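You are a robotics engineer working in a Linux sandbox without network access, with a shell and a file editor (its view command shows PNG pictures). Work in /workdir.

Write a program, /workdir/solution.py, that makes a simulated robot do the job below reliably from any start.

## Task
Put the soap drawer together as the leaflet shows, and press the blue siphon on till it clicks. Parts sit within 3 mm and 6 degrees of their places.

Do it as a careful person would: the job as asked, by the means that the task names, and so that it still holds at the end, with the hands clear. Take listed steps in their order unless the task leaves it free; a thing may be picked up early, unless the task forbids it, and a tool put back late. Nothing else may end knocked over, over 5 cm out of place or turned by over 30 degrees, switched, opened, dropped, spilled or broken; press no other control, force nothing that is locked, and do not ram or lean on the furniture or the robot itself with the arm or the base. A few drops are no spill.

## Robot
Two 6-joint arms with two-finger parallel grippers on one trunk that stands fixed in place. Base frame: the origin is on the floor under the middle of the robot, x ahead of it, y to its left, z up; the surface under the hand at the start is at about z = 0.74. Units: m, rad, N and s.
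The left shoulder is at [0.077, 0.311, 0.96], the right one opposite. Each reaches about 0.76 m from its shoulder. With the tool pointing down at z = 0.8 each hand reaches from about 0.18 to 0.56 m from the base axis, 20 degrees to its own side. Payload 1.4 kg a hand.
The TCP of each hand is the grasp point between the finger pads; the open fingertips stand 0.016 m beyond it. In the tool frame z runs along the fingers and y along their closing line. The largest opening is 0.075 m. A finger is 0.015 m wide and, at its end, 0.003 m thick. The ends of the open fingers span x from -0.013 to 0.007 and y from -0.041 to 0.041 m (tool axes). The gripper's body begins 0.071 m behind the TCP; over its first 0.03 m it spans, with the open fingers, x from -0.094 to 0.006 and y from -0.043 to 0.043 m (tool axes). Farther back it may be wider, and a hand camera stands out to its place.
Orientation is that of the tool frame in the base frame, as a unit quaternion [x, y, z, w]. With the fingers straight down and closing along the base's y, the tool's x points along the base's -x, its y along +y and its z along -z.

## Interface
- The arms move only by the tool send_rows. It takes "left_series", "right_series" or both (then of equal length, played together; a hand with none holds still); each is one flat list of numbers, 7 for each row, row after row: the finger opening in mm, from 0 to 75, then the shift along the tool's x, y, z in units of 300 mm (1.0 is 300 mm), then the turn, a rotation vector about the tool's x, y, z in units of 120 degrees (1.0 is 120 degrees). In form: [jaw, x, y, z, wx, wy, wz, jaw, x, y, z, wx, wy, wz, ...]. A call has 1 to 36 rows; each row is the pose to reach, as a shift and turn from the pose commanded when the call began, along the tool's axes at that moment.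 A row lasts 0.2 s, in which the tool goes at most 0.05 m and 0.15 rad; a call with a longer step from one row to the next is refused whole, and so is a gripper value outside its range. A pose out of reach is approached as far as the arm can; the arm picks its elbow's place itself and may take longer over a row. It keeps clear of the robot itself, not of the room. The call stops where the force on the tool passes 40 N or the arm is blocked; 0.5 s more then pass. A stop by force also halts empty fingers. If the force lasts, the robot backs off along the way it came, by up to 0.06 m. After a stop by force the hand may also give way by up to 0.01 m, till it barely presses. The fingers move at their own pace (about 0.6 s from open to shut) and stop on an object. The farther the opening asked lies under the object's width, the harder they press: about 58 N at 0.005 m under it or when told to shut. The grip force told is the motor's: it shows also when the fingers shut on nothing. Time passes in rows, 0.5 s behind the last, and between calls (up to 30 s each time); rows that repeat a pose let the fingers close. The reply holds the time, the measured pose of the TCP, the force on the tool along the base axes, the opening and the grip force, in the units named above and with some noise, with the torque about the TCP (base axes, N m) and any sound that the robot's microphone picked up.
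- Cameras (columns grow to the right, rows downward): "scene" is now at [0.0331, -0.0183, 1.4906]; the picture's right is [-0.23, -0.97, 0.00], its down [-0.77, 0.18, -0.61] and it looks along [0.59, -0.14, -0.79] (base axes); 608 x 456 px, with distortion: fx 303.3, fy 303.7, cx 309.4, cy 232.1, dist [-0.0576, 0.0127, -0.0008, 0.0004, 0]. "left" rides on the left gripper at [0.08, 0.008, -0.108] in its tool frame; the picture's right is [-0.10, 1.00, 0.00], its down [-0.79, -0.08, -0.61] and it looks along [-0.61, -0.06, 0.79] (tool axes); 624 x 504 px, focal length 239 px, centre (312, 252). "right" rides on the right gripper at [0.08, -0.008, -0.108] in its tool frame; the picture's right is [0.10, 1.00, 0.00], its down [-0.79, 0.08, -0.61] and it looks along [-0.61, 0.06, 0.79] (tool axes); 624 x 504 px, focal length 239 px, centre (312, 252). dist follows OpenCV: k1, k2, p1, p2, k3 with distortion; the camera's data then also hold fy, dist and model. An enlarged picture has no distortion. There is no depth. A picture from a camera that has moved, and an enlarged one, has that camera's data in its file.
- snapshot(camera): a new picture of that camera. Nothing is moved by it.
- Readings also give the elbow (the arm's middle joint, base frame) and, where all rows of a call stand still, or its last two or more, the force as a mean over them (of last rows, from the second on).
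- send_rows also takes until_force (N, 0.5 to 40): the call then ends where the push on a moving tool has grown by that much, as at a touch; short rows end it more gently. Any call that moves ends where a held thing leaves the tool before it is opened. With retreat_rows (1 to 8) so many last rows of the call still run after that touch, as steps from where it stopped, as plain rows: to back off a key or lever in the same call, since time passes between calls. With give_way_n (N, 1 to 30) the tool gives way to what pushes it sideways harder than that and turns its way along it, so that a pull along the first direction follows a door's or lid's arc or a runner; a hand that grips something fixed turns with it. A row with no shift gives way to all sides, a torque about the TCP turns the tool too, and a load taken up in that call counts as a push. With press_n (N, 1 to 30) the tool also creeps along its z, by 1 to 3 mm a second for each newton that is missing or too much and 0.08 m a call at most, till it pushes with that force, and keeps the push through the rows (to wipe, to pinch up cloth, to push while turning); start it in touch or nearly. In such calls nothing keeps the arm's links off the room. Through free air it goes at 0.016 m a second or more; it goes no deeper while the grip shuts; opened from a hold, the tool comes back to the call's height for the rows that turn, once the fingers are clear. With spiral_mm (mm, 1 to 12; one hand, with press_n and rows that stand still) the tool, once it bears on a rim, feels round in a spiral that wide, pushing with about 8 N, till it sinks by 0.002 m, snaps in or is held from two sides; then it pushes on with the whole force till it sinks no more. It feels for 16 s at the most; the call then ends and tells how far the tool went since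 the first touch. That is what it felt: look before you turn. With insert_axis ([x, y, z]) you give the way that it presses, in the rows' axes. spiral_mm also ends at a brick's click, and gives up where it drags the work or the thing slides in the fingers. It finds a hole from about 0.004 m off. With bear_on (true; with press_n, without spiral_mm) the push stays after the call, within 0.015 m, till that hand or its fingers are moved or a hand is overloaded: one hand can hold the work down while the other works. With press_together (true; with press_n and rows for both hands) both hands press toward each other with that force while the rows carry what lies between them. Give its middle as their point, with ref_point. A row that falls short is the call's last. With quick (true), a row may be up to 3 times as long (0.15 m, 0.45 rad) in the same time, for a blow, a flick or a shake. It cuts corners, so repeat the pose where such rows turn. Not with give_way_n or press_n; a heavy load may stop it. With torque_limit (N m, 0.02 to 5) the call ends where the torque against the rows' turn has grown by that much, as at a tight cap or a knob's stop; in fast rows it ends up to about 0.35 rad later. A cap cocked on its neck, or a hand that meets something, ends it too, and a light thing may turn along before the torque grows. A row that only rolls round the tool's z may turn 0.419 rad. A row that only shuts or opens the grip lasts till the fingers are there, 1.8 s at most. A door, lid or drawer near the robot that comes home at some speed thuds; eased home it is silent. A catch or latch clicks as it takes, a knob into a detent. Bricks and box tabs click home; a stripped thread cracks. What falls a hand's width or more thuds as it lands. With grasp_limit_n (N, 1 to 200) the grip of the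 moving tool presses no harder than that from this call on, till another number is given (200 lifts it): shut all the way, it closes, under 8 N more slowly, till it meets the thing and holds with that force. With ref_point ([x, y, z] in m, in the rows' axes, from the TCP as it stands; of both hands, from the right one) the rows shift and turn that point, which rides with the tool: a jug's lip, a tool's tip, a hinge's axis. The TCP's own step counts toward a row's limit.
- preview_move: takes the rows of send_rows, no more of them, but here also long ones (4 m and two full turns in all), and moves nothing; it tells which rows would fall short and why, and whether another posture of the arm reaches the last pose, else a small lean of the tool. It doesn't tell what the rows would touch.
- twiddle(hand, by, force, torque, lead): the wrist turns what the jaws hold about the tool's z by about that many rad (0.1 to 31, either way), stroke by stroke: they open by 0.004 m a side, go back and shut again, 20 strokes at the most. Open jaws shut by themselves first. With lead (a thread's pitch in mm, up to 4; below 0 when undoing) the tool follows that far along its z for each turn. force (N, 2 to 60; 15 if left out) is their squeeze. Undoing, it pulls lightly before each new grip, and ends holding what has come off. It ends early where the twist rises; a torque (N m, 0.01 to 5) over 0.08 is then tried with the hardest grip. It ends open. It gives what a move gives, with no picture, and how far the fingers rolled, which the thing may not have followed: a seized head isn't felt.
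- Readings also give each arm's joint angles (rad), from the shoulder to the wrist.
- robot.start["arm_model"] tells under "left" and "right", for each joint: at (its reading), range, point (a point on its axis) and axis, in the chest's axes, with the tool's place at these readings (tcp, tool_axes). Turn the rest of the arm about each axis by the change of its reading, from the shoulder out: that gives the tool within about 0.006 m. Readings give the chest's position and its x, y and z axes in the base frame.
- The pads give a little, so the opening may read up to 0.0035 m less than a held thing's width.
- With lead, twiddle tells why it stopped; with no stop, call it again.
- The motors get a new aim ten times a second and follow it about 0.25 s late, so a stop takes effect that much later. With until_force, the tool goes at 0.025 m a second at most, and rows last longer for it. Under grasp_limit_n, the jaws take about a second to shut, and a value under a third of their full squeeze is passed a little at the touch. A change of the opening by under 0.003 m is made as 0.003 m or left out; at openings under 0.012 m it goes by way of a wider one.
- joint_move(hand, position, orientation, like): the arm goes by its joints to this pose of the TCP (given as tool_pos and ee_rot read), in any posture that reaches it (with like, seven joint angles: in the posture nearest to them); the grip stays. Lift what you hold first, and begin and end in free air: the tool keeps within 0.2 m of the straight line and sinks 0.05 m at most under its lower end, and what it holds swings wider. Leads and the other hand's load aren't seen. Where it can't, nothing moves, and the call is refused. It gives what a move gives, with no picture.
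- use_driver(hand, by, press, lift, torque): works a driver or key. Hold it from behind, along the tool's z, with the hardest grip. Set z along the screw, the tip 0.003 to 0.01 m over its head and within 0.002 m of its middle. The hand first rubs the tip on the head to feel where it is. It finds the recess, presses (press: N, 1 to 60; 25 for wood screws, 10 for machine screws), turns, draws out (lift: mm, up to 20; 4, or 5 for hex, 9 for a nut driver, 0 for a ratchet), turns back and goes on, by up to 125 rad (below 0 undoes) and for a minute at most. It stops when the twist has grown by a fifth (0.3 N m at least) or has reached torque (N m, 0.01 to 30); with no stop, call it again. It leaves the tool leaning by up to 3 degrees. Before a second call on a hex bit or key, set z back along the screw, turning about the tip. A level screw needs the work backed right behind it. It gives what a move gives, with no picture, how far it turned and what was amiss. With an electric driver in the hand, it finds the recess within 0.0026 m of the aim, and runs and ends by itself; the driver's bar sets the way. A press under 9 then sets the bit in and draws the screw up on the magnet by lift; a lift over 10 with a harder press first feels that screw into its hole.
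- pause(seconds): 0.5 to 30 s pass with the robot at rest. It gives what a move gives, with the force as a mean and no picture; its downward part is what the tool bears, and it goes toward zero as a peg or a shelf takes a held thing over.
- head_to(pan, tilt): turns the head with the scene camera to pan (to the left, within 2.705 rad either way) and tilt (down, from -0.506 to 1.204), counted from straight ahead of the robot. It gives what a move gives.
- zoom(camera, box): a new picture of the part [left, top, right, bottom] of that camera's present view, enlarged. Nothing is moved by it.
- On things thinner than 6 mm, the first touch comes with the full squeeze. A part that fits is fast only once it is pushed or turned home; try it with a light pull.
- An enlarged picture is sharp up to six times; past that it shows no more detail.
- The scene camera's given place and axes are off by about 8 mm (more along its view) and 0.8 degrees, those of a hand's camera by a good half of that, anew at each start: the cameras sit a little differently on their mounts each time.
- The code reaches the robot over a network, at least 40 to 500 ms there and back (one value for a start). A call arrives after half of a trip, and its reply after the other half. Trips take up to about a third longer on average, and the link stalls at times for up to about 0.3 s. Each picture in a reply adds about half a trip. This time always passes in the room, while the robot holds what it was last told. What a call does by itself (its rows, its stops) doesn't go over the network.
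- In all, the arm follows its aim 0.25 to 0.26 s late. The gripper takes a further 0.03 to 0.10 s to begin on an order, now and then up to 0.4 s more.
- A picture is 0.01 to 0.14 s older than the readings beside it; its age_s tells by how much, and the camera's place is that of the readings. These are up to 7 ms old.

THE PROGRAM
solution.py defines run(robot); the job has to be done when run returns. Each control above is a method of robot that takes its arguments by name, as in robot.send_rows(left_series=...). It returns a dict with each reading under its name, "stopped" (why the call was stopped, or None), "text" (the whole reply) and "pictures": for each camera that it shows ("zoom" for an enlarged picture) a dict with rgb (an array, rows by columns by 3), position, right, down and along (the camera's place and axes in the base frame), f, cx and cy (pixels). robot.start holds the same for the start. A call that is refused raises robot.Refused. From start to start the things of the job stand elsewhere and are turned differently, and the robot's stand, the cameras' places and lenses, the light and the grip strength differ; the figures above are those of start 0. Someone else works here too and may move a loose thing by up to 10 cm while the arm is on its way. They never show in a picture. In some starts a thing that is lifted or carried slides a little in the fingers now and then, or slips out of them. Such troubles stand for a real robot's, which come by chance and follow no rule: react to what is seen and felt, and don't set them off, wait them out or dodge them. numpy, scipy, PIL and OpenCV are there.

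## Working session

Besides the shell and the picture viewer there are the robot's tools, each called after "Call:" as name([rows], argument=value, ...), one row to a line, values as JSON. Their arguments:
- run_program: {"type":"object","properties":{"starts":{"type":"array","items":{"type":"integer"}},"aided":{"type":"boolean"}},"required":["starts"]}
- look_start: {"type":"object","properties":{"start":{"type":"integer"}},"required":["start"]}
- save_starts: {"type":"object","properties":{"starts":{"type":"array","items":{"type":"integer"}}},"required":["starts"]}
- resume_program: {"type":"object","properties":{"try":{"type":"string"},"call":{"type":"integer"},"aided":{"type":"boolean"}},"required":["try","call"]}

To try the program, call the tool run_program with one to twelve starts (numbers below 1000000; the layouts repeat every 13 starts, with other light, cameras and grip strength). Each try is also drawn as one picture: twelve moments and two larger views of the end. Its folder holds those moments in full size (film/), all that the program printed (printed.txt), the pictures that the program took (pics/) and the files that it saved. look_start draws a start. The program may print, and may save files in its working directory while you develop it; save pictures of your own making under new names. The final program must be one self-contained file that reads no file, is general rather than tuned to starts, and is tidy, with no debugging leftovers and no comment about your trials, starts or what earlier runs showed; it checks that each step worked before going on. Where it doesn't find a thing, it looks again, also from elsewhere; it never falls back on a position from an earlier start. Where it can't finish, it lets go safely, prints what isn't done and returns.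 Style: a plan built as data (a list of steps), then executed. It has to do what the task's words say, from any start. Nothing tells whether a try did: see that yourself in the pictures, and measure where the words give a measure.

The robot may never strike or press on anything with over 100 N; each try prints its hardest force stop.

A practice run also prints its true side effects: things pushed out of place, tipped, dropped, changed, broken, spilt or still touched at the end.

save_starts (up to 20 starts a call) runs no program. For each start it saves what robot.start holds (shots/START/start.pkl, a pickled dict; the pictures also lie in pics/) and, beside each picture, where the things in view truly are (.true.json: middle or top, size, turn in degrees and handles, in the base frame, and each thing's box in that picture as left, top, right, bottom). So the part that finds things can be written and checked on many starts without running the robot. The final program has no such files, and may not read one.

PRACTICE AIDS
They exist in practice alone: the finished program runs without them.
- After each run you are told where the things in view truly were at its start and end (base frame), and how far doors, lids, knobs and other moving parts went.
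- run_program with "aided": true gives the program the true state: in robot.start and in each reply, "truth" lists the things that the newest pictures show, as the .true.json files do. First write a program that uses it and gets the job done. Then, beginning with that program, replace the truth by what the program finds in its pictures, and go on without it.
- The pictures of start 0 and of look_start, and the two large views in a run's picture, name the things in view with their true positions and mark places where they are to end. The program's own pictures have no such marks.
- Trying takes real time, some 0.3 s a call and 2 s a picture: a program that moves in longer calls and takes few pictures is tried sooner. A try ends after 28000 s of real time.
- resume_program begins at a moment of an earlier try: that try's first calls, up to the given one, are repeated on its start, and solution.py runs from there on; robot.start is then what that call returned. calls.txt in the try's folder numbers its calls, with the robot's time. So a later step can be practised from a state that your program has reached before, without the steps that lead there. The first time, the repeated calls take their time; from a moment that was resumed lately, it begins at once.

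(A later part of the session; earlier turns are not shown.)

```bash
cd /workdir/dev; cat p6*.py
```

```text
# ---------------------------------------------------------------- keeping track of the bench

ON_TABLE = spread([0.002, 0.002, 1e-6], [1e-4, 1e-4, 1])
IN_SLOT = spread([0.001, 0.002, 0.0005], [0.5, 1.5, 1])
AT_A_SLANT = spread(0.0015, 2)
IN_SEAT = spread(0.0001, 0.1)
IN_HAND = spread([0.001, 0.0004, 0.001], [0.5, 1, 0.5])
LOOKOUTS = ((0.53, 0.12), (0.43, 0.0), (0.6, 0.22), (0.45, 0.3), (0.3, 0.35), (0.68, 0.0), (0.3, 0.0))
SEEN, ENOUGH_POINTS = 0.42, 20
FAIRLY_SURE, SURE = 0.3, 1.5


def footprint_room(points, trays):
    """For each tray pose, how far points stay from the tray's outline with its front on."""
    local = place(inv(trays), points)
    body = np.maximum(abs(local[..., 0]) - 0.12, abs(local[..., 1]) - 0.06)
    front = np.maximum(abs(local[..., 0] + 0.131) - 0.012, abs(local[..., 1]) - 0.072)
    return body.min(-1), np.minimum(body, front).min(-1)


class Bench:
    """What is known of the things on the table, and the looking and moving about that keeps it true."""

    def __init__(self, robot):
        self.arms = [Arm(robot, "left"), Arm(robot, "right")]
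        self.things = make_things()
        self.tray = self.things["tray"]
        self.mount = Frame("robot's mount", Shape([(box((0, 155), (-430, 430), (780, 900)), BLACK)]), np.eye(4))
        self.mishaps = 0
        self.leaflet, self.leaflet_foot = None, np.zeros((0, 3))

    @property
    def known(self):
        return [thing for thing in self.things.values() if thing.known]

    @property
    def resting(self):
        return [thing for thing in self.known if not self.holder(thing)]

    @property
    def doubtful(self):
        """The things of which it is not yet sure which way round they are."""
        return [thing for thing in self.known if thing.parent is None and thing.flip is not None
                and thing.evidence < FAIRLY_SURE]

    @property
    def bodies(self):
        return self.known + [arm.tool for arm in self.arms]

    def other(self, arm):
        return self.arms[1 - self.arms.index(arm)]

    def holder(self, thing):
        return next((arm for arm in self.arms if thing.parent is arm.tool), None)

    def riders(self, frame):
        return [thing for thing in self.things.values() if thing.parent is frame]

    def whims(self, shape):
        """Small extra costs by place, arm and grip that change after each mishap, so that a failed way isn't repeated."""
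        rng, size = np.random.default_rng(self.mishaps), min(2, max(0, self.mishaps - 1))
        return size * (rng.random((shape[0], 1, 1, 1)) / 2 + rng.random((1, shape[1], 1, shape[3])))

    def obstacles(self, without=None):
        things = [thing for thing in self.known if not thing.rides_on(without)]
        return things + [self.mount] + ([self.leaflet] if self.leaflet else [])

    # ------------------------------------------------------------ looking

    def looseness(self, thing):
        if thing.parent is None:
            return AT_A_SLANT if thing.slanted else ON_TABLE
        if thing.seated:
            return IN_SEAT
        return IN_SLOT if isinstance(thing.parent, Thing) else IN_HAND

    def refit(self, views, free, reaches=(10, 4), things=None):
        """Fits things (all, if none are named) and the free frames to the views."""
        sights = [(view, thing) for view in views for thing in things or self.known
                  if view.inside(view.pixels(place(thing.T, thing.shape.dots))).any()]
        return fit(sights, self.bodies, free, reaches, 96) if sights else {}

    def refit_wider(self, views, free, marks):
        """Searches farther afield than a fit that gave these marks, and keeps what it finds if that is clearly better."""
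        def score(marks):
            return sum(agreement * count for agreement, count in marks.values())

        before = [frame.local for frame in free]
        wider = self.refit(views, {frame: 2 * looseness for frame, looseness in free.items()}, (36, 12, 4))
        if score(wider) > score(marks) + ENOUGH_POINTS:
            return wider
        for frame, local in zip(free, before):
            frame.local = local
        return marks

    def lock_on(self, arm):
        """Finds the hand's true pose, after a long move, from the resting things that its camera shows."""
        view, guess = arm.snapshot(), arm.tool.local
        doubt = spread(0.006, 1.2) if len(arm.sightings) > 2 else spread(0.012, 2.5)
        marks = self.refit([view], {arm.tool: doubt}, (30, 12, 5), self.resting)
        if not any(agreement > SEEN and count > ENOUGH_POINTS for agreement, count in marks.values()):
            arm.tool.local = guess
        return view

    def look(self, arm, points, watcher=None, threaded=False):
        """Fits everything around some points from close up. Returns the things that are not where they should be."""
        views, free = [], {arm.tool: spread(0.0008, 0.25)}
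        if not arm.located:
            views, free = [self.lock_on(arm)], {arm.tool: spread(0.003, 0.7)}
        views.append(arm.close_up(points) or arm.snapshot())
        if watcher:
            views += filter(None, [watcher.close_up(points)])
            free[watcher.tool] = spread(0.001, 0.15)
        held = [thing for thing in self.riders(arm.tool) if not threaded]
        if held:
            self.refit(views, free, things=self.resting)
            self.follow_slide(held[0], views)
        free |= {thing: self.looseness(thing) for thing in self.known}
        self.views, self.marks = views, self.refit(views, free)
        if self.contradicted(self.marks):
            self.marks = self.refit_wider(views, free, self.marks)
        lost = self.contradicted(self.marks)
        if len(lost) < sum(count > ENOUGH_POINTS for _, count in self.marks.values()):
            arm.learn()
        return lost

    def follow_slide(self, thing, views):
        """Finds a held thing again if it has slid in the fingers."""
        def trial(start, looseness, reaches):
            thing.local = start
            agreement, count = self.refit(views, {thing: looseness}, reaches, [thing]).get(thing, (0, 0))
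            return (agreement - 0.25) * count, agreement, thing.local

        before = thing.local
        tries = [trial(before, IN_HAND, (10, 4))]
        if tries[0][1] < 0.7:
            for slide, twist in itertools.product((0, 0.006), (-0.2, 0, 0.2)):
                start = shift(z=slide) @ spin(y=twist) @ before
                tries.append(trial(start, IN_HAND * [4, 1, 4, 1, 5, 1], (30, 10, 4)))
        best = max(tries, key=lambda t: t[0])
        thing.local = best[2] if best[0] > 1.2 * tries[0][0] + 10 and best[1] > SEEN else before

    def find_height(self, thing, seat, height):
        """Finds how far a part that was let go above its seat has slid down, from the last views."""
        tries = []
        for start in np.linspace(0, height, int(height / 0.008) + 2):
            thing.local = lifted(seat, start)
            marks = self.refit(self.views, {thing: spread([0.0005, 0.0005, 0.002], 1.5)}, things=[thing])
            tries.append((marks.get(thing, (0, 0))[0], thing.local))
        agreement, thing.local = max(tries, key=lambda t: t[0])
        if agreement < self.least_agreement(thing):
            self.lose(thing)

    def least_agreement(self, thing):
        """The agreement below which a thing counts as gone. Grey and wood show badly, and so does all in the tray."""
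        faint = thing.hue in (None, "grey") or (thing is not self.tray and thing.known and self.tray.known
                                                and footprint_room(thing.middle[None], self.tray.T)[0] < 0)
        return 0.65 * SEEN if faint else SEEN

    def contradicted(self, marks):
        return [thing for thing, (agreement, count) in marks.items()
                if count > ENOUGH_POINTS and agreement < self.least_agreement(thing)]

    def forget(self, things):
        for thing in things:
            if not thing.seated and thing.parent not in things and (thing.hue or self.riders(thing)):
                thing.parent, thing.local, thing.evidence = None, None, 0.0

    def lose(self, thing):
        """Notes that a thing has to be looked for, lying any way up, near where it last was."""
        thing.dropped_at = thing.middle
        self.forget([thing])

    def search(self, thing, views, free=None, slanted=False):
        """Looks for a thing, with what rides on it, all over the views. Returns whether it was found."""
        def trial(parent, local, at_a_slant):
            thing.parent, thing.local, thing.slanted = parent, local, at_a_slant
            looseness = IN_SLOT if parent else 2.5 * self.looseness(thing)
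            marks = self.refit(views, free | {thing: looseness}, (14, 5), [thing] + riders).values()
            score = sum(a * n for a, n in marks) / (sum(n for _, n in marks) + ENOUGH_POINTS) - 0.06 * at_a_slant
            result = 0 if slanted and self.is_buried(thing) else score, parent, thing.local, at_a_slant, [f.local for f in free]
            for frame, local in zip(free, before):
                frame.local = local
            return result

        riders, free = self.riders(thing), free or {}
        before = [frame.local for frame in free]
        guesses = [(None, T, False) for view in views for _, T in guess_poses(view, thing, riders, self.known)]
        if slanted:
            guesses += [(None, T, True) for T in guess_slanted(views, thing, self.bodies)]
        if thing.flip is not None:
            guesses += [(None, T @ thing.flip, slant) for _, T, slant in guesses]
        guesses += [(base, T, False) for base, T in thing.berths if base.known]
        best = max([trial(*guess) for guess in guesses], key=lambda t: t[0], default=(0, None, None, False, before))
        for _ in range(2):
            if 0.1 < best[0] < 0.65 and best[1] is None:
                steps = [(x, y) for x in (-0.012, 0, 0.012) for y in (-0.012, 0, 0.012) if x or y]
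                best = max([best] + [trial(None, shift(*step) @ best[2], best[3]) for step in steps], key=lambda t: t[0])
        score, thing.parent, thing.local, thing.slanted, poses = best
        least = {"tray": 0.55, "block": SEEN}.get(thing.name) or self.least_agreement(thing)
        if score < least or not self.in_sight(thing, views):
            thing.parent, thing.local = None, None
            return False
        for frame, local in zip(free, poses):
            frame.local = local
        if thing.slanted and norm(gap(thing.T, thing.settled()) / spread(0.003, 3)) < 1.5:
            thing.local, thing.slanted = thing.settled(), False
        return True

    def is_buried(self, thing):
        """Whether a thing's pose has it sunk into the table or passing through something else."""
        others = [other for other in self.known if other is not thing and other is not thing.parent]
        return (thing.corners[:, 2].min() < TABLE - 0.003
                or any(thing.shape.touches(inv(other.T) @ thing.T, other.shape, -0.0027) for other in others))

    @staticmethod
    def in_sight(thing, views):
        return any(view.inside(view.pixels(place(thing.T, thing.shape.dots))).mean() > 0.85 for view in views)

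    def tell_ends(self, thing, views, surest=np.inf):
        """Decides between a thing's pose and the flipped one with the same outline. Returns whether it flipped it."""
        results = []
        for T in (thing.local, thing.local @ thing.flip):
            thing.local = T
            marks = self.refit(views, {thing: self.looseness(thing)}, (10, 4), [thing])
            results.append((thing.local, marks.get(thing, (0, 0))[0]))
        thing.local = results[0][0]
        if thing.mark:
            thing.evidence += sum(mark_evidence(view, thing, self.bodies) for view in views)
        if thing.name != "siphon":
            thing.evidence += np.clip((5 if thing.mark else 10) * (results[0][1] - results[1][1]), -1.5, 1.5)
        flipped = thing.evidence < 0
        thing.local, thing.evidence = results[int(flipped)][0], min(surest, abs(thing.evidence))
        return flipped

    def note_leaflet(self, view):
        """Takes what is pale and far back on the table for the leaflet, which leans away from the robot."""
        spots = box(np.arange(0.6, 0.86, 0.005), np.arange(-0.42, 0.42, 0.005), [TABLE])
        pale = cv2.morphologyEx(hue_masks(view)["white"].astype(np.uint8), cv2.MORPH_OPEN, np.ones((9, 9)))
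        for thing in self.known:
            outline = cv2.convexHull(view.pixels(thing.corners).astype(np.int32))
            cv2.polylines(cv2.fillConvexPoly(pale, outline, 0), [outline], True, 0, 14)
        seen = cv2.remap(pale, view.pixels(spots)[None].astype(np.float32), None, cv2.INTER_NEAREST)[0]
        self.leaflet_foot = np.vstack([self.leaflet_foot, spots[seen > 0]])
        if len(self.leaflet_foot) > 100:
            solid = np.vstack([self.leaflet_foot, self.leaflet_foot + [0.07, 0, 0.27]]) / MM
            self.leaflet = Frame("leaflet", Shape([(solid, WHITE)]), np.eye(4))

    def survey(self, needed):
        """Looks over the table with the empty hands, from one place after another, till all things are found."""
        arms = [arm for arm in self.arms if not self.riders(arm.tool)]
        for thing in self.things.values():
            if thing.dropped_at is not None:
                self.find_dropped(thing)
        for count, (x, y) in enumerate(LOOKOUTS):
            for arm in arms:
                busy = [] if len(arms) == 2 else [self.other(arm).angles]
                self.gaze(arm, (x, -y * arm.mirror[1, 1], TABLE), busy)
            views = self.take_in_table(arms)
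            for thing in self.things.values():
                if views and not thing.known and thing.parent is None:
                    self.search(thing, views)
            self.reconsider_block()
            for thing in self.doubtful:
                self.tell_ends(thing, self.close_ups(arms, thing.corners), FAIRLY_SURE)
            free = {arm.tool: spread(0.002, 0.4) for arm in arms}
            self.refit(views, free | {thing: self.looseness(thing) for thing in self.resting}, things=self.resting)
            if len(self.known) == len(self.things) and (count or not set(needed) & set(self.doubtful)):
                if self.leaflet is None:
                    for view in views:
                        self.note_leaflet(view)
                return
        for thing in needed:
            if not thing.known:
                raise Trouble(f"the {thing.name} is nowhere to be seen")

    def reconsider_block(self):
        """Doubts the block's pose while a plate that was never taken from it cannot be found."""
        block = self.things["block"]
        for thing in self.things.values():
            if not thing.known and [base for base, _ in thing.berths] == [block]:
                block.local, (thing.parent, thing.local) = None, thing.berths[0]

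    def close_ups(self, arms, points):
        return [view for view in (arm.close_up(points) for arm in arms if arm.located) if view]

    def find_dropped(self, thing):
        """Looks from above and from the side at where a thing fell."""
        spot = np.r_[thing.dropped_at[:2], TABLE + 0.02]
        for near in sorted(self.arms, key=lambda arm: arm.mirror[1, 1] * spot[1]):
            self.gaze(near, spot)
            self.gaze(self.other(near), spot)
            self.gaze(near, spot, [self.other(near).angles], overhead=True)
            views = self.take_in_table(self.arms)
            if not self.tray.known:
                self.search(self.tray, views)
            views = self.close_ups(self.arms, spot + box((-0.09, 0.09), (-0.09, 0.09), [0]))
            if views and self.tray.known and self.search(thing, views, slanted=True):
                if thing.flip is not None:
                    self.tell_ends(thing, views, FAIRLY_SURE)
                break
        thing.dropped_at = None

    def take_in_table(self, arms):
        """Wide views from those hands whose true pose could be found. Forgets things that have gone."""
        views = []
        for arm in arms:
            view, first = arm.panorama(), not arm.sightings
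            if first and not self.first_sight(arm, view):
                continue
            if not first and not arm.located:
                self.lock_on(arm)
            self.refit([view], {arm.tool: spread(0.003, 0.7)}, things=self.resting)
            arm.learn()
            views.append(view)
        if all(arm.sightings for arm in self.arms) and self.leaflet is None:
            self.anchor()
        marks = self.refit(views, {thing: self.looseness(thing) for thing in self.resting}, things=self.resting)
        self.forget(self.contradicted(marks))
        return views

    def first_sight(self, arm, view):
        """Finds a hand's pose from the tray, which the first hand to see it puts on the map."""
        known, self.tray.local = self.tray.local, None
        found = self.search(self.tray, [view], {arm.tool: spread(0.01, 2.5)})
        if known is not None:
            if found:
                seen = max((self.tray.local, self.tray.local @ HALF_TURN), key=lambda T: T[:3, 0] @ known[:3, 0])
                arm.tool.local = known @ inv(seen) @ arm.tool.local
            self.tray.local = known
        return found

    def anchor(self):
        """Shifts and turns the whole map so that it agrees best with both arms' readings."""
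        def misfits(x, y, angle):
            return np.concatenate([arm.best_errors(shift(x, y) @ spin(z=angle))[1] for arm in self.arms])

        now = misfits(0, 0, 0)
        slopes = np.transpose([misfits(*step) - now for step in 0.001 * np.eye(3)]) / 0.001
        x, y, angle = np.linalg.lstsq(slopes, -now, rcond=None)[0]
        change = shift(x, y) @ spin(z=angle)
        for frame in self.bodies:
            if frame.parent is None:
                frame.local = change @ frame.local
        for arm in self.arms:
            arm.sightings = [(q, change @ T) for q, T in arm.sightings]
            arm.calibrate()

    # ------------------------------------------------------------ moving about

    def is_clear(self, shape, T, obstacles, margin=0.0):
        if place(T, shape.corners)[:, 2].min() < TABLE + margin:
            return False
        return not any(shape.touches(inv(thing.T) @ T, thing.shape, margin) for thing in obstacles)

    def arms_apart(self, arm, q, other_q, room):
        return norm(arm.bones(q)[:, None] - self.other(arm).bones(other_q), axis=2).min() > room

    def travel(self, arm, goal, jaw=None):
        """Swings an arm to a pose by the lowest way that is clear for the hand and what it holds."""
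        def raised(q, height):
            above = arm.solve(lifted(arm.pose_at(q), height))
            return above if ((above > LOWEST + 0.02) & (above < HIGHEST - 0.02)).all() else q - np.eye(6)[1] * 2.2 * height

        start, end = arm.angles, arm.solve(goal)
        if abs(end - start).max() < 0.05 and jaw is None:
            return
        obstacles, there = self.obstacles(arm.tool), self.other(arm).angles
        loads = [(hand_shape(round(max(arm.opening, jaw or 0))), np.eye(4))]
        loads += [(thing.shape, thing.local) for thing in self.riders(arm.tool)]
        heights = sorted(itertools.product((0, 0.03, 0.06, 0.1, 0.16), repeat=2), key=sum)
        for margin, (first, second) in itertools.product((0.016 if len(arm.sightings) > 2 else 0.03, 0.005), heights):
            corners = [start, raised(start, first), raised(end, second), end]
            path = np.vstack([np.linspace(a, b, int(abs(b - a).max() / 0.05) + 2)[1:]
                              for a, b in zip(corners, corners[1:]) if abs(b - a).max() > 1e-3] + [end])
            for q in path:
                T = arm.pose_at(q)
                room = min(margin, 0.4 * min(norm(T[:3, 3] - P[:3, 3]) for P in (arm.tool.T, goal)) - 0.004)
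                if not (all(self.is_clear(shape, T @ local, obstacles, room) for shape, local in loads)
                        and self.arms_apart(arm, q, there, 0.11)):
                    break
            else:
                return arm.swing(path[::-2][::-1], jaw)
        raise Trouble(f"no clear way for the {arm.side} arm")

    def gaze(self, arm, target, avoid=(), overhead=False):
        """Aims a hand's camera at a point from high on its own side, clear of some postures of the other arm."""
        side = np.array([1, -arm.mirror[1, 1]])
        stands = [target[:2] + side * back for back in ((-0.05, 0.02), (-0.1, 0.06), (-0.1, 0.14)) if overhead]
        stands += [side * xy for xy in ((0.22, 0.33), (0.2, 0.42), (0.3, 0.5), (0.16, 0.5), (0.3, 0.6), (0.2, 0.62))]
        for room, stand, z in itertools.product((0.2, 0.15), stands, np.arange(1.2, 0.97, -0.02)):
            eye = np.r_[stand, z]
            ahead = unit(target - eye)
            across = unit(np.cross(UP, ahead))
            T = pose(np.c_[np.cross(across, ahead), across, ahead], eye) @ spin(y=0.2) @ shift(-0.08, 0, 0.108)
            if (T[2, 3] > TABLE + 0.15 and arm.strain(T) < np.inf
                    and all(self.arms_apart(arm, arm.solve(T), q, room) for q in avoid)):
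                return self.travel(arm, T, None if arm.jaw == 75 else 75)
        self.travel(arm, arm.home)
```

```bash
cd /workdir/dev; cat p7*.py
```

```text
# ---------------------------------------------------------------- finding ways

RISE, BACK_OFF = 0.06, 0.022
HOP_COST, DRAG_COST, STUCK_COST = 2.5, 3.0, 7.0

# seat: the part's pose in its base. gates: heights above it at which the part has to thread in.
# snug: how far it is nudged along the base's x on the way through, toward a wall that guides it.
Step = namedtuple("Step", "part base seat gates most_lean click snug", defaults=(False, 0.0))

# One pick and place. goal: the thing's pose at its end. step: the seat that this is, if it isn't on the table.
Hop = namedtuple("Hop", "arm thing grip goal step")


def hand_costs(arm, tools, most_lean=65):
    """How awkward tool poses are to come down to and to leave; infinite where that cannot be done."""
    lean = np.arccos(np.clip(-tools[..., 2, 2], -1, 1)) / (most_lean * DEG)
    cost = np.where(lean < 1.001, 1.5 * lean ** 2, np.inf)
    able = np.isfinite(cost)
    cost[able] += (arm.strain(tools[able]) + arm.strain(lifted(tools[able], RISE))) / 2
    return cost


def turned_grip(grip, T):
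    return grip._replace(take=T @ grip.take, hold=T @ grip.hold)


class Router:
    """The cheapest chain of picks and places, by either arm, that takes one thing somewhere.

    cost[place, arm, turn, grip] is that of the hand at a place: 0 is where the thing is, the others
    are free spots on the table, and the last may be its seat.
    """

    def __init__(self, bench, thing, step=None, spots=True):
        self.bench, self.thing, self.grips = bench, thing, list(thing.grips)
        holder = bench.holder(thing)
        if holder:
            self.grips.append(Grip(inv(thing.local), inv(thing.local), holder.opening + 1, holder.opening + 15, 0))
        self.holds = thing.alike[:, None] @ np.array([grip.hold for grip in self.grips])
        free, extra = self.free_spots() if spots else ([], [])
        seats = (self.free_slots() if spots else []) + ([step] if step else [])
        self.steps = [None] * (1 + len(free)) + seats
        self.places = np.array([thing.T] + free + [bench.things[seat.base].T @ seat.seat for seat in seats])
        self.cost = self.costs(self.places)
        self.cost[1:1 + len(free)] += np.reshape(extra, (-1, 1, 1, 1))
        if step:
            self.cost[-1] = 2 * self.costs(self.places[-1:], step.most_lean)[0]
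        self.spots = slice(1, len(self.places) - bool(step))
        self.checked = np.zeros(self.cost.shape, bool)
        takes = thing.T @ thing.alike[:, None] @ np.array([grip.take for grip in self.grips])
        self.cost[0] = [hand_costs(arm, takes) + [grip.cost for grip in self.grips] for arm in bench.arms]
        if holder:
            self.cost[0], self.checked[0] = np.inf, True
            self.cost[0, bench.arms.index(holder), 0, -1] = 0
        self.cost += bench.whims(self.cost.shape)

    def free_slots(self):
        """A plate can also be stood in its slot in the block, on any of its edges."""
        if self.thing.name not in ("gauge", "divider") or not self.bench.things["block"].known:
            return []
        slots = []
        for angle in np.arange(4) * np.pi / 2:
            T = spin(x=angle) @ shift(*-self.thing.shape.middle)
            T = self.thing.berths[0][1] @ lifted(T, -place(T, self.thing.shape.corners)[:, 2].min())
            slots.append(Step(self.thing.name, "block", T, (0.018,), 65))
        return slots

    def free_spots(self):
        """Poses at which the thing could be set down on the table, and what each costs."""
        points = np.vstack([place(body.T, body.shape.dots) for body in self.bench.obstacles(self.thing)])
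        points = points[points[:, 2] < TABLE + 0.1, :2]
        spots, costs = [], []
        for x, y in itertools.product(np.arange(0.28, 0.56, 0.045), np.arange(-0.36, 0.4, 0.045)):
            room = norm(points - [x, y], axis=1).min() - self.thing.shape.radius
            if room > 0.02 and footprint_room(np.array([[x, y, 0]]), self.bench.tray.T)[0] > 0:
                far = norm(self.thing.middle[:2] - [x, y]) + norm(self.bench.tray.middle[:2] - [x, y])
                for rest in self.thing.rests:
                    round_ = len(self.thing.alike) > 2 and rest[2, 2] > 0.9
                    centred = shift(*-place(rest, self.thing.shape.middle)[:2]) @ rest
                    for yaw in np.arange(0, 1 if round_ else 360, 30) * DEG:
                        spots.append(shift(x, y) @ spin(z=yaw) @ centred)
                        costs.append(1.5 * far + 8 * max(0, 0.07 - room))
        return spots, costs

    def costs(self, places, most_lean=65):
        tools = places[:, None, None] @ self.holds
        hull = hand_shape(34).corners
        hull = hull[ConvexHull(hull).vertices].astype(np.float32)
        least = (tools[..., ::2, :3].astype(np.float32).reshape(-1, 3) @ hull.T).min(1).reshape(tools.shape[:3] + (2,))
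        above = (least + tools[..., ::2, 3] > [self.bench.mount.shape.high[0] + 0.02, TABLE - 0.001]).all(-1)
        cost = np.full((2,) + above.shape, np.inf)
        for k, arm in enumerate(self.bench.arms):
            cost[k][above] = hand_costs(arm, tools[above], most_lean)
        return cost.swapaxes(0, 1)

    def grip(self, turn_index, grip_index):
        return turned_grip(self.grips[grip_index], self.thing.alike[turn_index])

    def fits(self, at, grip, obstacles, taking=False):
        """Whether the open hand can come down to a grip, or back away from it, without touching anything."""
        tool, hand = at @ (grip.take if taking else grip.hold), hand_shape(round(grip.opening))
        itself, swung = Frame("", self.thing.shape, at), tool @ inv(grip.hold)
        if not np.allclose(swung, at) and not self.bench.is_clear(self.thing.shape, lifted(swung, 0.01), obstacles, 0.008):
            return False
        away = tool if taking else tool @ shift(z=-BACK_OFF)
        way = [tool, lifted(away, 0.01), lifted(away, 0.025), lifted(away, RISE)]
        return all(self.bench.is_clear(hand, T, obstacles + [itself]) for T in way)

    def confirm(self, spot, arm_index, grip_index):
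        """Checks the cheapest turn of a grip at a place for collisions. Returns whether it stands."""
        index = spot, arm_index, self.cost[spot, arm_index, :, grip_index].argmin(), grip_index
        if not self.checked[index]:
            self.checked[index] = True
            grip, obstacles = self.grip(*index[2:]), self.bench.obstacles(self.thing)
            if not self.fits(self.places[spot], grip, obstacles, spot == 0):
                self.cost[spot, :, index[2], grip_index] = np.inf
                return False
        return True

    def holding(self):
        """The cost of coming to hold the thing, for each arm and grip, and the regrips that it takes."""
        least = self.cost.min(2).reshape(len(self.cost), -1)
        held, trail = least[0], []
        at_spots = least[self.spots]
        penalty = np.tile([grip.cost for grip in self.grips], 2)
        for _ in range(2 if len(at_spots) else 0):
            before = (held + at_spots).argmin(1)
            again = (held + at_spots).min(1)[:, None] + HOP_COST + at_spots + penalty
            via = again.argmin(0)
            trail.append((again.min(0) < held, via + 1, before[via]))
            held = np.minimum(held, again.min(0))
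        return held, trail, least

    def route(self, goals):
        """The cost and the hops to the best of some places; infinite and none if there is no way."""
        goals = np.arange(len(self.places))[goals]
        while len(goals):
            held, trail, least = self.holding()
            total = held + least[goals]
            row, key = np.unravel_index(total.argmin(), total.shape)
            if np.isinf(total.min()):
                break
            legs, end = [], goals[row]
            for regripped, via, before in reversed(trail):
                if regripped[key]:
                    legs.insert(0, (via[key], end, key))
                    end, key = via[key], before[key]
            legs.insert(0, (0, end, key))
            legs = [(start, end, *divmod(key, len(self.grips))) for start, end, key in legs]
            if all([self.confirm(spot, a, g) for start, end, a, g in legs for spot in (start, end)]):
                return total.min(), [self.hop(*leg) for leg in legs]
        return np.inf, []

    def hop(self, start, end, a, g):
        first, last = (self.cost[spot, a, :, g].argmin() for spot in (start, end))
        goal = self.places[end] @ self.thing.alike[last] @ inv(self.thing.alike[first])
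        return Hop(self.bench.arms[a], self.thing, self.grip(first, g), goal, self.steps[end])

    def seat_costs(self, step, trays, seated):
        """For each tray pose, about what it would cost to seat the thing; seated: (thing, seat) by then."""
        while not all([self.confirm(0, a, g) for a, g in np.argwhere(np.isfinite(self.cost[0].min(1)))]):
            pass
        cost = 2 * self.costs(trays @ step.seat, step.most_lean)
        tray = self.bench.tray
        around = [tray] + [Frame("", thing.shape, tray.T @ seat) for thing, seat in seated]
        for turn_index, g in np.argwhere(np.isfinite(cost.min((0, 1)))):
            if not self.fits(tray.T @ step.seat, self.grip(turn_index, g), around):
                cost[:, :, turn_index, g] = np.inf
        return (self.holding()[0] + cost.min(2).reshape(len(trays), -1)).min(1)


def plan_tray(bench, steps, done, must_move):
    """Where the tray had best stand for these steps: None if here, else (hop, way, things that lie in the way)."""
    tray = bench.tray
    trays = np.array([tray.T] + [shift(x, y, TABLE) @ spin(z=yaw * DEG) for x in np.arange(0.3, 0.56, 0.035)
                                 for y in np.arange(-0.12, 0.22, 0.04) for yaw in range(0, 360, 15)])
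    trays = trays[np.r_[True, place(trays[1:], box((-0.145, 0.12), (-0.07, 0.07), [0]))[..., 0].min(1) > 0.24]]
    cost, seated = np.zeros(len(trays)), [(bench.things[step.part], step.seat) for step in done]
    for step in steps:
        thing = bench.things[step.part]
        if thing.known:
            seating = Router(bench, thing).seat_costs(step, trays, seated)
            cost += seating if step is steps[0] else np.minimum(seating, min(seating.min(), 20) + STUCK_COST)
        seated.append((thing, step.seat))
    mover = Router(bench, tray, spots=False)
    holding = mover.cost[0, :, 0] + mover.costs(trays)[:, :, 0]
    ways = np.array([gap(tray.T, T) for T in trays])
    cost[1:] += (DRAG_COST + holding.min((1, 2)) / 2 + 8 * norm(ways[:, :3], axis=1) + abs(ways[:, 5]))[1:]

    around = [(body, place(body.T, body.shape.dots)) for body in bench.obstacles(tray)]
    around = [(body, points[points[:, 2] < TABLE + 0.09][::3]) for body, points in around]
    least, best = np.inf if must_move else cost[0], None
    for k in 1 + np.argsort(cost[1:]):
        if cost[k] >= least:
            break
        for corner in (trays[k], nudged(tray.T, ways[k] * [1, 1, 1, 0, 0, 0])):
            way = np.array([tray.T] + between(tray.T, corner, 0.015, 0.08) + between(corner, trays[k], 0.015, 0.08))
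            in_way = []
            for body, points in around:
                passing, staying = footprint_room(points, way)
                if passing.min() < min(0.015, passing[0] - 0.001) or staying[-1] < 0.025:
                    in_way.append(body)
            if any(body.name not in ("cover", "siphon", "front") for body in in_way):
                continue
            total = cost[k] + sum(1.0 if body.name == "siphon" else HOP_COST + 1 for body in in_way)
            obstacles = [body for body in bench.obstacles(tray) if body not in in_way]
            for a, g in zip(*np.unravel_index(np.argsort(holding[k], None), holding[k].shape)):
                if total >= least or np.isinf(holding[k, a, g]):
                    break
                arm, grip = bench.arms[a], tray.grips[g]
                if (np.isfinite(arm.strain(way @ grip.hold)).all() and mover.fits(tray.T, grip, bench.riders(tray))
                        and all(bench.is_clear(hand_shape(round(grip.opening)), T @ grip.hold, obstacles) for T in way)):
                    least, best = total, (Hop(arm, tray, grip, trays[k], None), way, in_way)
    return best


def plan_clearing(bench, thing, way, step):
    """Hops that take a thing off the tray's way, if possible to where it is handy for its own step."""
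    router = Router(bench, thing)
    outline = thing.shape.corners[ConvexHull(thing.shape.corners).vertices][::2]
    aside = [k for k in range(1, len(router.places)) if footprint_room(place(router.places[k], outline), way)[1].min() > 0.04]
    seat = router.costs((way[-1] @ step.seat)[None], step.most_lean).min(2)
    onward = (router.cost.min(2) + seat).min((1, 2))
    router.cost[1:] += np.minimum(onward, 2 * HOP_COST)[1:, None, None, None]
    return router.route(aside)[1]
```

```bash
cd /workdir/dev; cat p8*.py; cat hook.py; cat sm.sh; cat rv.py; cat ed.py
```

```text
# ---------------------------------------------------------------- doing the job

PLAN = [Step("gauge", "tray", shift(0.05, 0.02925, 0.0035), gates=(0.0515,), most_lean=50),
        Step("divider", "tray", shift(0, -0.02925, 0.0035), gates=(0.0515,), most_lean=50),
        Step("siphon", "tray", shift(-0.04, -0.02925, 0.007), gates=(0.029,), most_lean=22, click=True),
        Step("cover", "tray", shift(-0.061, -0.02925, 0.046), gates=(0.029, 0.009), most_lean=45),
        Step("front", "tray", shift(-0.136, 0, 0), gates=(0.052,), most_lean=45, snug=0.002)]
MOST_HOPS = 14


class Job:
    """Carries out the steps, one pick and place at a time, each planned from what the cameras have just shown."""

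    def __init__(self, robot):
        self.bench = Bench(robot)
        self.tray, self.tray_placed, self.clicked = self.bench.tray, False, False
        for arm in self.bench.arms:
            arm.find_own_fingers()

    def misfit(self, step):
        """How far a part is from its seat, as a distance and an angle."""
        thing = self.bench.things[step.part]
        seats = self.tray.T @ step.seat @ thing.alike
        angle = min(norm(gap(thing.T, seat)[3:]) for seat in seats) if len(seats) < 3 else np.arccos(min(1, thing.T[2, 2]))
        return norm(thing.middle - place(seats[0], thing.shape.middle)), angle

    def is_done(self, step):
        thing = self.bench.things[step.part]
        if not thing.known or thing.parent is not self.tray or (step.click and not self.clicked):
            return False
        distance, angle = self.misfit(step)
        return distance < 0.003 and angle < 6 * DEG

    def carry_out(self, step):
        self.bench.mishaps = 0
        for _ in range(MOST_HOPS):
            try:
                self.bench.survey([self.tray, self.bench.things[step.part]])
                if self.is_done(step):
                    self.bench.things[step.part].seated = True
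                    return
                self.advance(step)
            except Trouble as trouble:
                print(f"{step.part}: {trouble}")
                self.recover()
        raise Trouble(f"the {step.part} would not go in")

    def advance(self, step):
        """Does the next pick and place toward a step's end."""
        bench, thing, index = self.bench, self.bench.things[step.part], [s.part for s in PLAN].index(step.part)
        cost, hops = Router(bench, thing, step).route([-1])
        held = [other for other in bench.known if bench.holder(other)]
        if held and (held != [thing] or not hops):
            hops = Router(bench, held[0]).route(slice(1, None))[1]
        elif not held and not hops and not Router(bench, thing).route(slice(1, None))[1]:
            raise Trouble(f"no way to pick up the {thing.name}")
        elif not held and (cost > 12 or not self.tray_placed):
            drag = plan_tray(bench, PLAN[index:], PLAN[:index], not hops)
            self.tray_placed = drag is None
            if drag and not drag[2]:
                return self.drag(*drag[:2])
            if drag:
                blocker = drag[2][0]
                hops = plan_clearing(bench, blocker, drag[1], next(s for s in PLAN if s.part == blocker.name)) or hops
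        if not hops:
            raise Trouble(f"no way to bring the {thing.name} to its seat")
        self.hop(hops[0])

    def recover(self):
        """Raises the hands after a mishap, and opens them unless they hold a part."""
        self.bench.mishaps += 1
        for arm in self.bench.arms:
            for thing in self.bench.riders(arm.tool):
                if arm.opening < 1:
                    self.bench.lose(thing)
            if arm.tool.T[2, 3] < TABLE + 0.14:
                if not self.bench.riders(arm.tool):
                    arm.grip(max(arm.jaw, arm.opening + 10))
                arm.rise(RISE)

    def finish(self):
        """Sets down whatever is still held and takes the hands away."""
        for arm in self.bench.arms:
            try:
                for thing in self.bench.riders(arm.tool):
                    for hop in Router(self.bench, thing).route(slice(1, None))[1][:1]:
                        self.hop(hop)
                self.bench.travel(arm, arm.home)
            except Trouble as trouble:
                print(f"clearing up: {trouble}")
            for thing in self.bench.riders(arm.tool):
                arm.move(lifted(arm.tool.T, TABLE - thing.corners[:, 2].min()), until_force=15)
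                arm.grip(75)
                arm.rise(RISE)

    # ------------------------------------------------------------ the hands' work

    def hop(self, hop):
        arm, thing = hop[:2]
        watcher = self.post_watcher(hop)
        on_peg = hop.step and hop.step.click and thing.parent is self.tray
        if not self.bench.holder(thing):
            height = 0.065 if thing.slanted or thing.parent is self.tray else 0.03
            self.close_on(hop)
            self.note_held(hop)
            if not on_peg:
                arm.rise(height)
                self.check(arm, [thing])
        if not hop.step:
            return self.set_down(hop, watcher)
        base = self.bench.things[hop.step.base]
        seat = min(hop.step.seat @ thing.alike, key=lambda T: norm(gap(base.T @ T, hop.goal)[3:]))
        if not on_peg:
            self.thread(hop, base, seat, watcher)
        self.push_home(hop, base, seat, watcher)

    def post_watcher(self, hop):
        """Aims the idle hand's camera at the place where a hop ends."""
        watcher = self.bench.other(hop.arm)
        tools = np.array([hop.thing.T @ hop.grip.take, hop.goal @ hop.grip.hold])
        ends = hop.arm.solve(np.vstack([tools, lifted(tools, RISE)]))
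        postures = np.vstack([ends, np.linspace(*ends[2:], 5)[1:-1]])
        self.bench.gaze(watcher, place(hop.goal, hop.thing.shape.middle), postures)
        self.bench.look(watcher, self.tray.corners)
        return watcher

    def steer(self, arm, aim, needed, watcher=None, tolerance=0.003, tries=3):
        """Brings a hand down till the pictures show it at the pose that aim() gives."""
        for _ in range(tries):
            if arm.settle(aim()):
                raise Trouble(f"the {arm.side} hand met something")
            self.check(arm, needed, watcher)
            miss = gap(arm.tool.T, aim())
            if norm(miss[:3] * [1, 1, 0.4]) + 0.025 * norm(miss[3:]) < tolerance:
                return

    def check(self, arm, needed, watcher=None, threaded=False):
        """Looks at what is near the hand, and makes sure that the needed things are there."""
        near = np.vstack([place(thing.T, thing.shape.dots) for thing in needed])
        far = norm(near - arm.tool.T[:3, 3], axis=1)
        lost = self.bench.look(arm, near[far < far.min() + 0.09], watcher, threaded)
        for thing in [] if threaded else needed:
            unsure = thing.flip is not None and thing.evidence < SURE and not self.bench.riders(thing)
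            if unsure and thing.parent is not self.tray and self.bench.tell_ends(thing, self.bench.views):
                raise Trouble(f"the {thing.name} is the other way round")
            if thing in lost:
                if thing.slanted or thing.parent is self.tray:
                    self.bench.lose(thing)
                raise Trouble(f"the {thing.name} is not where it was")

    def close_on(self, hop):
        """Comes down on a thing and shuts the fingers on it."""
        arm, thing, grip = hop[:3]
        self.bench.travel(arm, lifted(thing.T @ grip.take, RISE), grip.opening)
        self.check(arm, [thing])
        self.steer(arm, lambda: lifted(thing.T @ grip.take, 0.03), [thing])
        self.steer(arm, lambda: thing.T @ grip.take, [thing], tolerance=0.002)
        if np.ptp(thing.corners[:, 2]) < 0.006:
            arm.move(lifted(thing.T @ grip.take, -0.004), touching=True, pace=0.003)
        arm.grip(0)
        if not max(1, grip.width - 3.7) < arm.opening < grip.width + (5 if thing is self.tray else 1.7):
            raise Trouble(f"the fingers shut to {arm.opening:.1f} mm on the {thing.name}")

    def note_held(self, hop):
        """Puts a thing in the hand on the map, centred and squared up between the fingers."""
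        arm, thing, grip = hop[:3]
        off = gap(grip.hold, inv(thing.T) @ arm.tool.T) * np.allclose(grip.take, grip.hold)
        across = grip.hold[:3, 1]
        hold = nudged(grip.hold, np.r_[off[:3] - across * (off[:3] @ across), across * (off[3:] @ across)])
        thing.parent, thing.local, thing.slanted = arm.tool, inv(hold), False

    def let_go(self, hop, base=None, local=None):
        arm, thing, grip = hop[:3]
        arm.grip(min(grip.opening, grip.width + 14))
        thing.parent, thing.local = base, local if base else thing.settled()
        arm.rise(RISE - BACK_OFF, BACK_OFF)

    def set_down(self, hop, watcher):
        arm, thing = hop[:2]
        self.bench.travel(arm, lifted(hop.goal, 0.03) @ inv(thing.local))
        self.check(arm, [thing], watcher)
        self.steer(arm, lambda: lifted(hop.goal, 0.006) @ inv(thing.local), [thing], watcher)
        arm.move(lifted(hop.goal, -0.002) @ inv(thing.local), touching=True, pace=0.004)
        self.let_go(hop)

    def drag(self, hop, way):
        """Slides the tray along the table by one of its walls."""
        self.post_watcher(hop)
        self.close_on(hop)
        hold = inv(self.tray.T) @ hop.arm.tool.T
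        try:
            hop.arm.move(*(lifted(way, 0.002) @ hold), hop.goal @ hold, touching=True)
        finally:
            self.tray.local = hop.arm.tool.T @ inv(hold)
            self.let_go(hop)
        self.tray_placed = True

    def thread(self, hop, base, seat, watcher):
        """Lines a held part up over its seat and lowers it through each gate in turn."""
        arm, thing = hop[:2]
        needed = [thing, base]

        def aim(height, x=0.0):
            return base.T @ shift(x, 0, height) @ seat @ inv(thing.local)

        thing.berths.append((base, seat))
        self.bench.travel(arm, aim(hop.step.gates[0] + 0.022))
        self.check(arm, needed, watcher)
        for gate in hop.step.gates:
            for _ in range(5):
                self.steer(arm, lambda: aim(gate + 0.004), needed, watcher, 0.0011)
                arm.move(aim(gate - 0.009, hop.step.snug), touching=True, pace=0.004)
                self.check(arm, needed, watcher, threaded=True)
                if gap(aim(gate), arm.tool.T)[2] < -0.005:
                    break
            else:
                raise Trouble(f"the {thing.name} does not thread in")

    def push_home(self, hop, base, seat, watcher):
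        """Slides a threaded part down, lightly or till it clicks, lets go and sees how it sits."""
        arm, thing = hop[:2]
        home = base.T @ seat @ inv(thing.local)
        arm.heard_click = False
        free = self.slide_down(arm, home, (base.T @ seat)[:3, 3], 0.009 if hop.step.click else 0.003)
        if free and hop.step.click:
            self.press(arm, home)
        self.check(arm, [thing, base], watcher, threaded=True)
        height = max(0, gap(base.T @ seat, thing.T)[2] - 0.002)
        self.let_go(hop, base, lifted(seat, height))
        self.check(arm, [thing, base], watcher, threaded=True)
        if height > 0.001:
            self.bench.find_height(thing, seat, height)
        thing.seated = base is self.tray and self.is_done(hop.step)

    def slide_down(self, arm, home, foot, near):
        """Lowers a threaded part, tilting it about its foot where it binds. Returns whether it came near home."""
        for tilt in np.array([0, 0, 3, -3]) * DEG:
            height = gap(home, arm.tool.T)[2]
            if tilt:
                rocked = shift(*foot) @ spin(*tilt * home[:3, 1]) @ shift(*-foot) @ home
                arm.move(lifted(rocked, height + 0.003), touching=True)
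            way = [lifted(rocked, max(0.002, height - 0.015))] if tilt else []
            arm.move(*way, lifted(home, min(0.002, height)), lifted(home, -0.004), touching=True, pace=0.006, until_force=18)
            if gap(home, arm.tool.T)[2] < near:
                return True
        arm.move(lifted(home, gap(home, arm.tool.T)[2] + 0.003), touching=True)
        return False

    def press(self, arm, home):
        """Presses till a click is heard. The joints are soft: the farther down the hand is sent, the harder it pushes."""
        for depth in np.arange(0.008, 0.05, 0.004):
            if arm.heard_click or arm.move(lifted(home, -depth), touching=True, pace=0.002):
                break
        self.clicked |= arm.heard_click
        arm.move(home, touching=True)


def run(robot):
    job = Job(robot)
    try:
        for step in PLAN:
            job.carry_out(step)
    except Trouble as trouble:
        print(trouble)
    job.finish()
    for step in PLAN:
        if not job.is_done(step):
            print(f"not done: the {step.part} is not in its place")


# ======== dev logging (not part of the final program)
import time as _time, pickle as _pickle, traceback as _tb, sys as _sys
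np.set_printoptions(precision=1, suppress=True, linewidth=220)
_LOG = open("log.txt", "w")
_S = dict(n=0, calls=0, t0=_time.time(), job=None, rec=[], truth={})
def _log(*a):
    print(*a, file=_LOG, flush=True)
def _g(v):
    return "[" + " ".join(f"{x:.1f}" for x in np.r_[v[:3] / MM, v[3:] / DEG]) + "]"
def _overlay(view, sel, bodies):
    im = np.clip((view.rgb / 255.) ** .8 * 255, 0, 255).astype(np.uint8).copy()
    for b in sel:
        if not view.inside(view.pixels(place(b.T, b.shape.dots))).any(): continue
        p = Probe(view, b, bodies, 5, count=500)
        for u, a in zip(p.pixels, p.agreement()):
            cv2.circle(im, tuple(int(round(x)) for x in u * 8), 6, (0, 255, 0) if a > .4 else (255, 0, 0), -1, cv2.LINE_AA, 3)
    return im
def _save(bench, views, tag):
    _S["n"] += 1
    st = {f.name: (f.parent.name if f.parent else None, f.local) for f in list(bench.things.values()) + [a.tool for a in bench.arms] + [a.camera for a in bench.arms]}
    _S["rec"].append(dict(n=_S["n"], tag=tag, state=st, opening=[a.opening for a in bench.arms], read=[a.reading for a in bench.arms], truth=dict(_S["truth"]),
                          views=[dict(cam=v.camera.name, f=v.f, centre=v.centre, jpg=cv2.imencode(".jpg", v.rgb[..., ::-1], [1, 95])[1]) for v in views]))
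    return _S["n"]
class _Robot:
    def __init__(s, r): s.r = r; s.start = r.start; s.Refused = r.Refused
    def __getattr__(s, k):
        def call(**kw):
            rep = getattr(s.r, k)(**kw); _S["calls"] += 1
            if rep.get("truth"): _S["truth"].update(rep["truth"] if isinstance(rep["truth"], dict) else {})
            if k not in ("zoom", "snapshot"):
                txt = [l for l in rep["text"].splitlines() if not l.startswith(("left", "right", "chest", "head", "time_s"))]
                if rep["stopped"] or any(w in rep["text"].lower() for w in ("click", "sound", "thud", "heard")): _log("   !!", _S["calls"], f"t{rep['time_s']:.0f}", " | ".join(txt)[:300].replace("; the commanded pose is now the measured one", ""))
            return rep
        return call
def _wrap(cls, name, before=None, after=None):
    f = getattr(cls, name)
    def w(self, *a, **k):
        b = before(self, *a, **k) if before else None
        r = f(self, *a, **k)
        if after: after(self, r, b, *a, **k)
        return r
    setattr(cls, name, w)
def _hopdesc(h):
    h = h
    l = lambda T: int(np.arccos(min(1, -T[2, 2])) / DEG)
    return f"{h.thing.name}/{h.arm.side} lean {l(h.thing.T @ h.grip.take)}>{l(h.goal @ h.grip.hold)} w{h.grip.width:.0f}{'' if np.allclose(h.grip.take, h.grip.hold) else ' SWIVEL'}{' SLANT' if h.thing.slanted else ''}{' ' + h.step.base if h.step else ''} from {(h.thing.T[:3, 3] / MM).round()} to {(h.goal[:3, 3] / MM).round()}"
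def _after_look(self, r, b, arm, *a, **k):
    n = _save(self, self.views, "look")
    s = f"  look#{n} c{_S['calls']} {arm.side[0]} tool{_g(gap(b[0], arm.tool.T))} " + " ".join(f"{t.name[:2]}{a:.2f}/{c}" for t, (a, c) in self.marks.items() if c > 10 and (c > 99 or a < .5 or t.parent is arm.tool or len(self.marks) < 3))
    for t in self.riders(arm.tool):
        s += f" slid{_g(gap(b[1][t], t.local))}"
        for st in PLAN:
            if st.part == t.name and norm(t.middle - place(self.tray.T, st.seat[:3, 3])) < .15:
                seat = min(st.seat @ t.alike, key=lambda T: norm(gap(T, inv(self.tray.T) @ t.T)[3:]))
                s += f" seat{_g(gap(seat, inv(self.tray.T) @ t.T))}"
    _log(s + (" LOST " + ",".join(t.name for t in r) if r else ""))
_wrap(Bench, "look", lambda self, arm, *a, **k: (arm.tool.T.copy(), {t: t.local for t in self.things.values()}), _after_look)
_wrap(Bench, "take_in_table", None, lambda self, r, b, *a: _log(f"  table#{_save(self, r, 'table')} c{_S['calls']} known", [t.name[:2] for t in self.known]))
_wrap(Bench, "search", None, lambda self, r, b, t, *a, **k: _log("  search", t.name, r and ((t.middle / MM).round(), t.parent and t.parent.name, t.slanted and int(np.arccos(t.T[2, 2]) / DEG)), k.get("slanted") and _save(self, a[0], "drop") or ""))
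_wrap(Arm, "send", None, lambda self, r, b, cmds, jaws, *a, **k: _log(f"   send c{_S['calls']} {self.side[0]} n{len(cmds)} jaw{self.opening:.1f} read-cmd{_g(gap(cmds[-1], self.reading))} F{np.array(self.reply[self.side + '_contact_force'])}") if (k.get("touching") or r) else None)
_wrap(Arm, "find_own_fingers", lambda self: self.camera.local, lambda self, r, b: _log("fingers", self.side, r, _g(gap(b, self.camera.local))))
for _n in ("close_on", "set_down", "drag", "thread", "push_home"):
    _wrap(Job, _n, (lambda n: lambda self, h, *a, **k: _log(f"{n} c{_S['calls']} t{h.arm.reply['time_s']:.0f}", _hopdesc(h) if n in ("close_on", "drag") else ""))(_n))
_wrap(Job, "__init__", None, lambda self, r, b, *a: _S.update(job=self))
_wrap(Job, "carry_out", lambda self, st: _log("STEP", st.part), lambda self, r, b, st: _log("DONE", st.part, np.array(self.misfit(st)) / [MM, DEG]))
_wrap(Bench, "anchor", None, lambda self, r, b: _log("  anchor", self.tray.T[:2, 3] / MM, [a.errors / np.r_[[DEG] * 6, [MM] * 3] for a in self.arms]))
_wrap(Job, "recover", lambda self: _log("RECOVER", _sys.exc_info()[1]))
_run = run
def run(robot):
    try:
        _run(_Robot(robot))
    except Exception as e:
        _log(_tb.format_exc()); print("EXC", repr(e)[:150])
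    _log("calls", _S["calls"], "real", round(_time.time() - _S["t0"]), "cpu", round(_time.process_time()))
    _pickle.dump(_S["rec"], open("rec.pkl", "wb"))
#!/bin/bash
# compact summary of logs
for d in /workdir/runs/$1*; do echo "== $(basename $d)"; grep -E '^(close_on|drag|thread|set_down|DONE|RECOVER|calls)|!!|Error|Trouble:' $d/log.txt | sed -E 's/ (from|to) \[[^]]*\]//g; s/close_on c[0-9]+ //; s/^(thread|set_down) c([0-9]+) t[0-9]+ /\1@\2/; s/ lean /:/; s/stopped in row [0-9]+ //; s/ +/ /g' | cut -c1-110 | tr '\n' ';'; echo; done
# viewer for rec.pkl:  rv.py RUN n[:k] n ... [-s scale] [-c cols] [-raw]
from tools import *
g=load(*sorted(p.split('/')[-1] for p in glob.glob('/workdir/dev/p[1-8]_*.py'))); globals().update(g)
class R0: start=pickle.load(open('/workdir/shots/0/start.pkl','rb'))
def records(run):
    d=sorted(glob.glob(f'/workdir/runs/{run}*'))[0] if not run.startswith('/') else run
    return {r['n']:r for r in pickle.load(open(d+'/rec.pkl','rb'))}
def restore(r):
    B=Bench(R0); F={f.name:f for f in list(B.things.values())+[a.tool for a in B.arms]+[a.camera for a in B.arms]}
    for n,(p,l) in r['state'].items(): F[n].parent=F.get(p); F[n].local=l
    for a,o in zip(B.arms,r['opening']): a.tool.shape=hand_shape(round(o))
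    V=[View(dict(rgb=cv2.imdecode(v['jpg'],1)[...,::-1].copy(),f=v['f'],cx=v['centre'][0]+.5,cy=v['centre'][1]+.5),F[v['cam']]) for v in r['views']]
    return B,V
if __name__=='__main__':
    a=sys.argv[1:]; opt={'-s':.8,'-c':3,'-g':.8}
    for k in list(opt):
        if k in a: i=a.index(k); opt[k]=float(a[i+1]); del a[i:i+2]
    raw='-raw' in a; a=[x for x in a if x!='-raw']; ims=[]
    for x in a:
        if '_' in x: R=records(x); continue
        n,_,k=x.partition(':'); B,V=restore(R[int(n)])
        for v in (V if not k else [V[int(k)]]):
            tips=[Frame('t',hand_shape(o,True),np.eye(4),arm.tool) for arm,o in zip(B.arms,R[int(n)]['opening'])]
            sel=[b for b in B.known if v.inside(v.pixels(place(b.T,b.shape.dots))).any()]
            im=overlay(g,v,[] if raw else sel,B.bodies,gamma=opt['-g'])
            if not raw:
              for t in tips:
                for u in v.pixels(place(t.T,t.shape.dots)): cv2.circle(im,tuple(int(c) for c in np.clip(u,-9e3,9e3)),1,(255,255,0),-1)
            cv2.putText(im,x,(5,20),0,.7,(255,255,0),2); ims.append(im)
    mont(ims,'/tmp/a.png',int(opt['-c']),opt['-s'])
def sub(p,a,b,n=1):
    s=open(p).read(); assert a in s,(p,a); open(p,'w').write(s.replace(a,b,n))
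def between(p,a,b,new):
    s=open(p).read(); i=s.index(a); j=s.index(b,i) if b else len(s); open(p,'w').write(s[:i]+new+s[j:])
```

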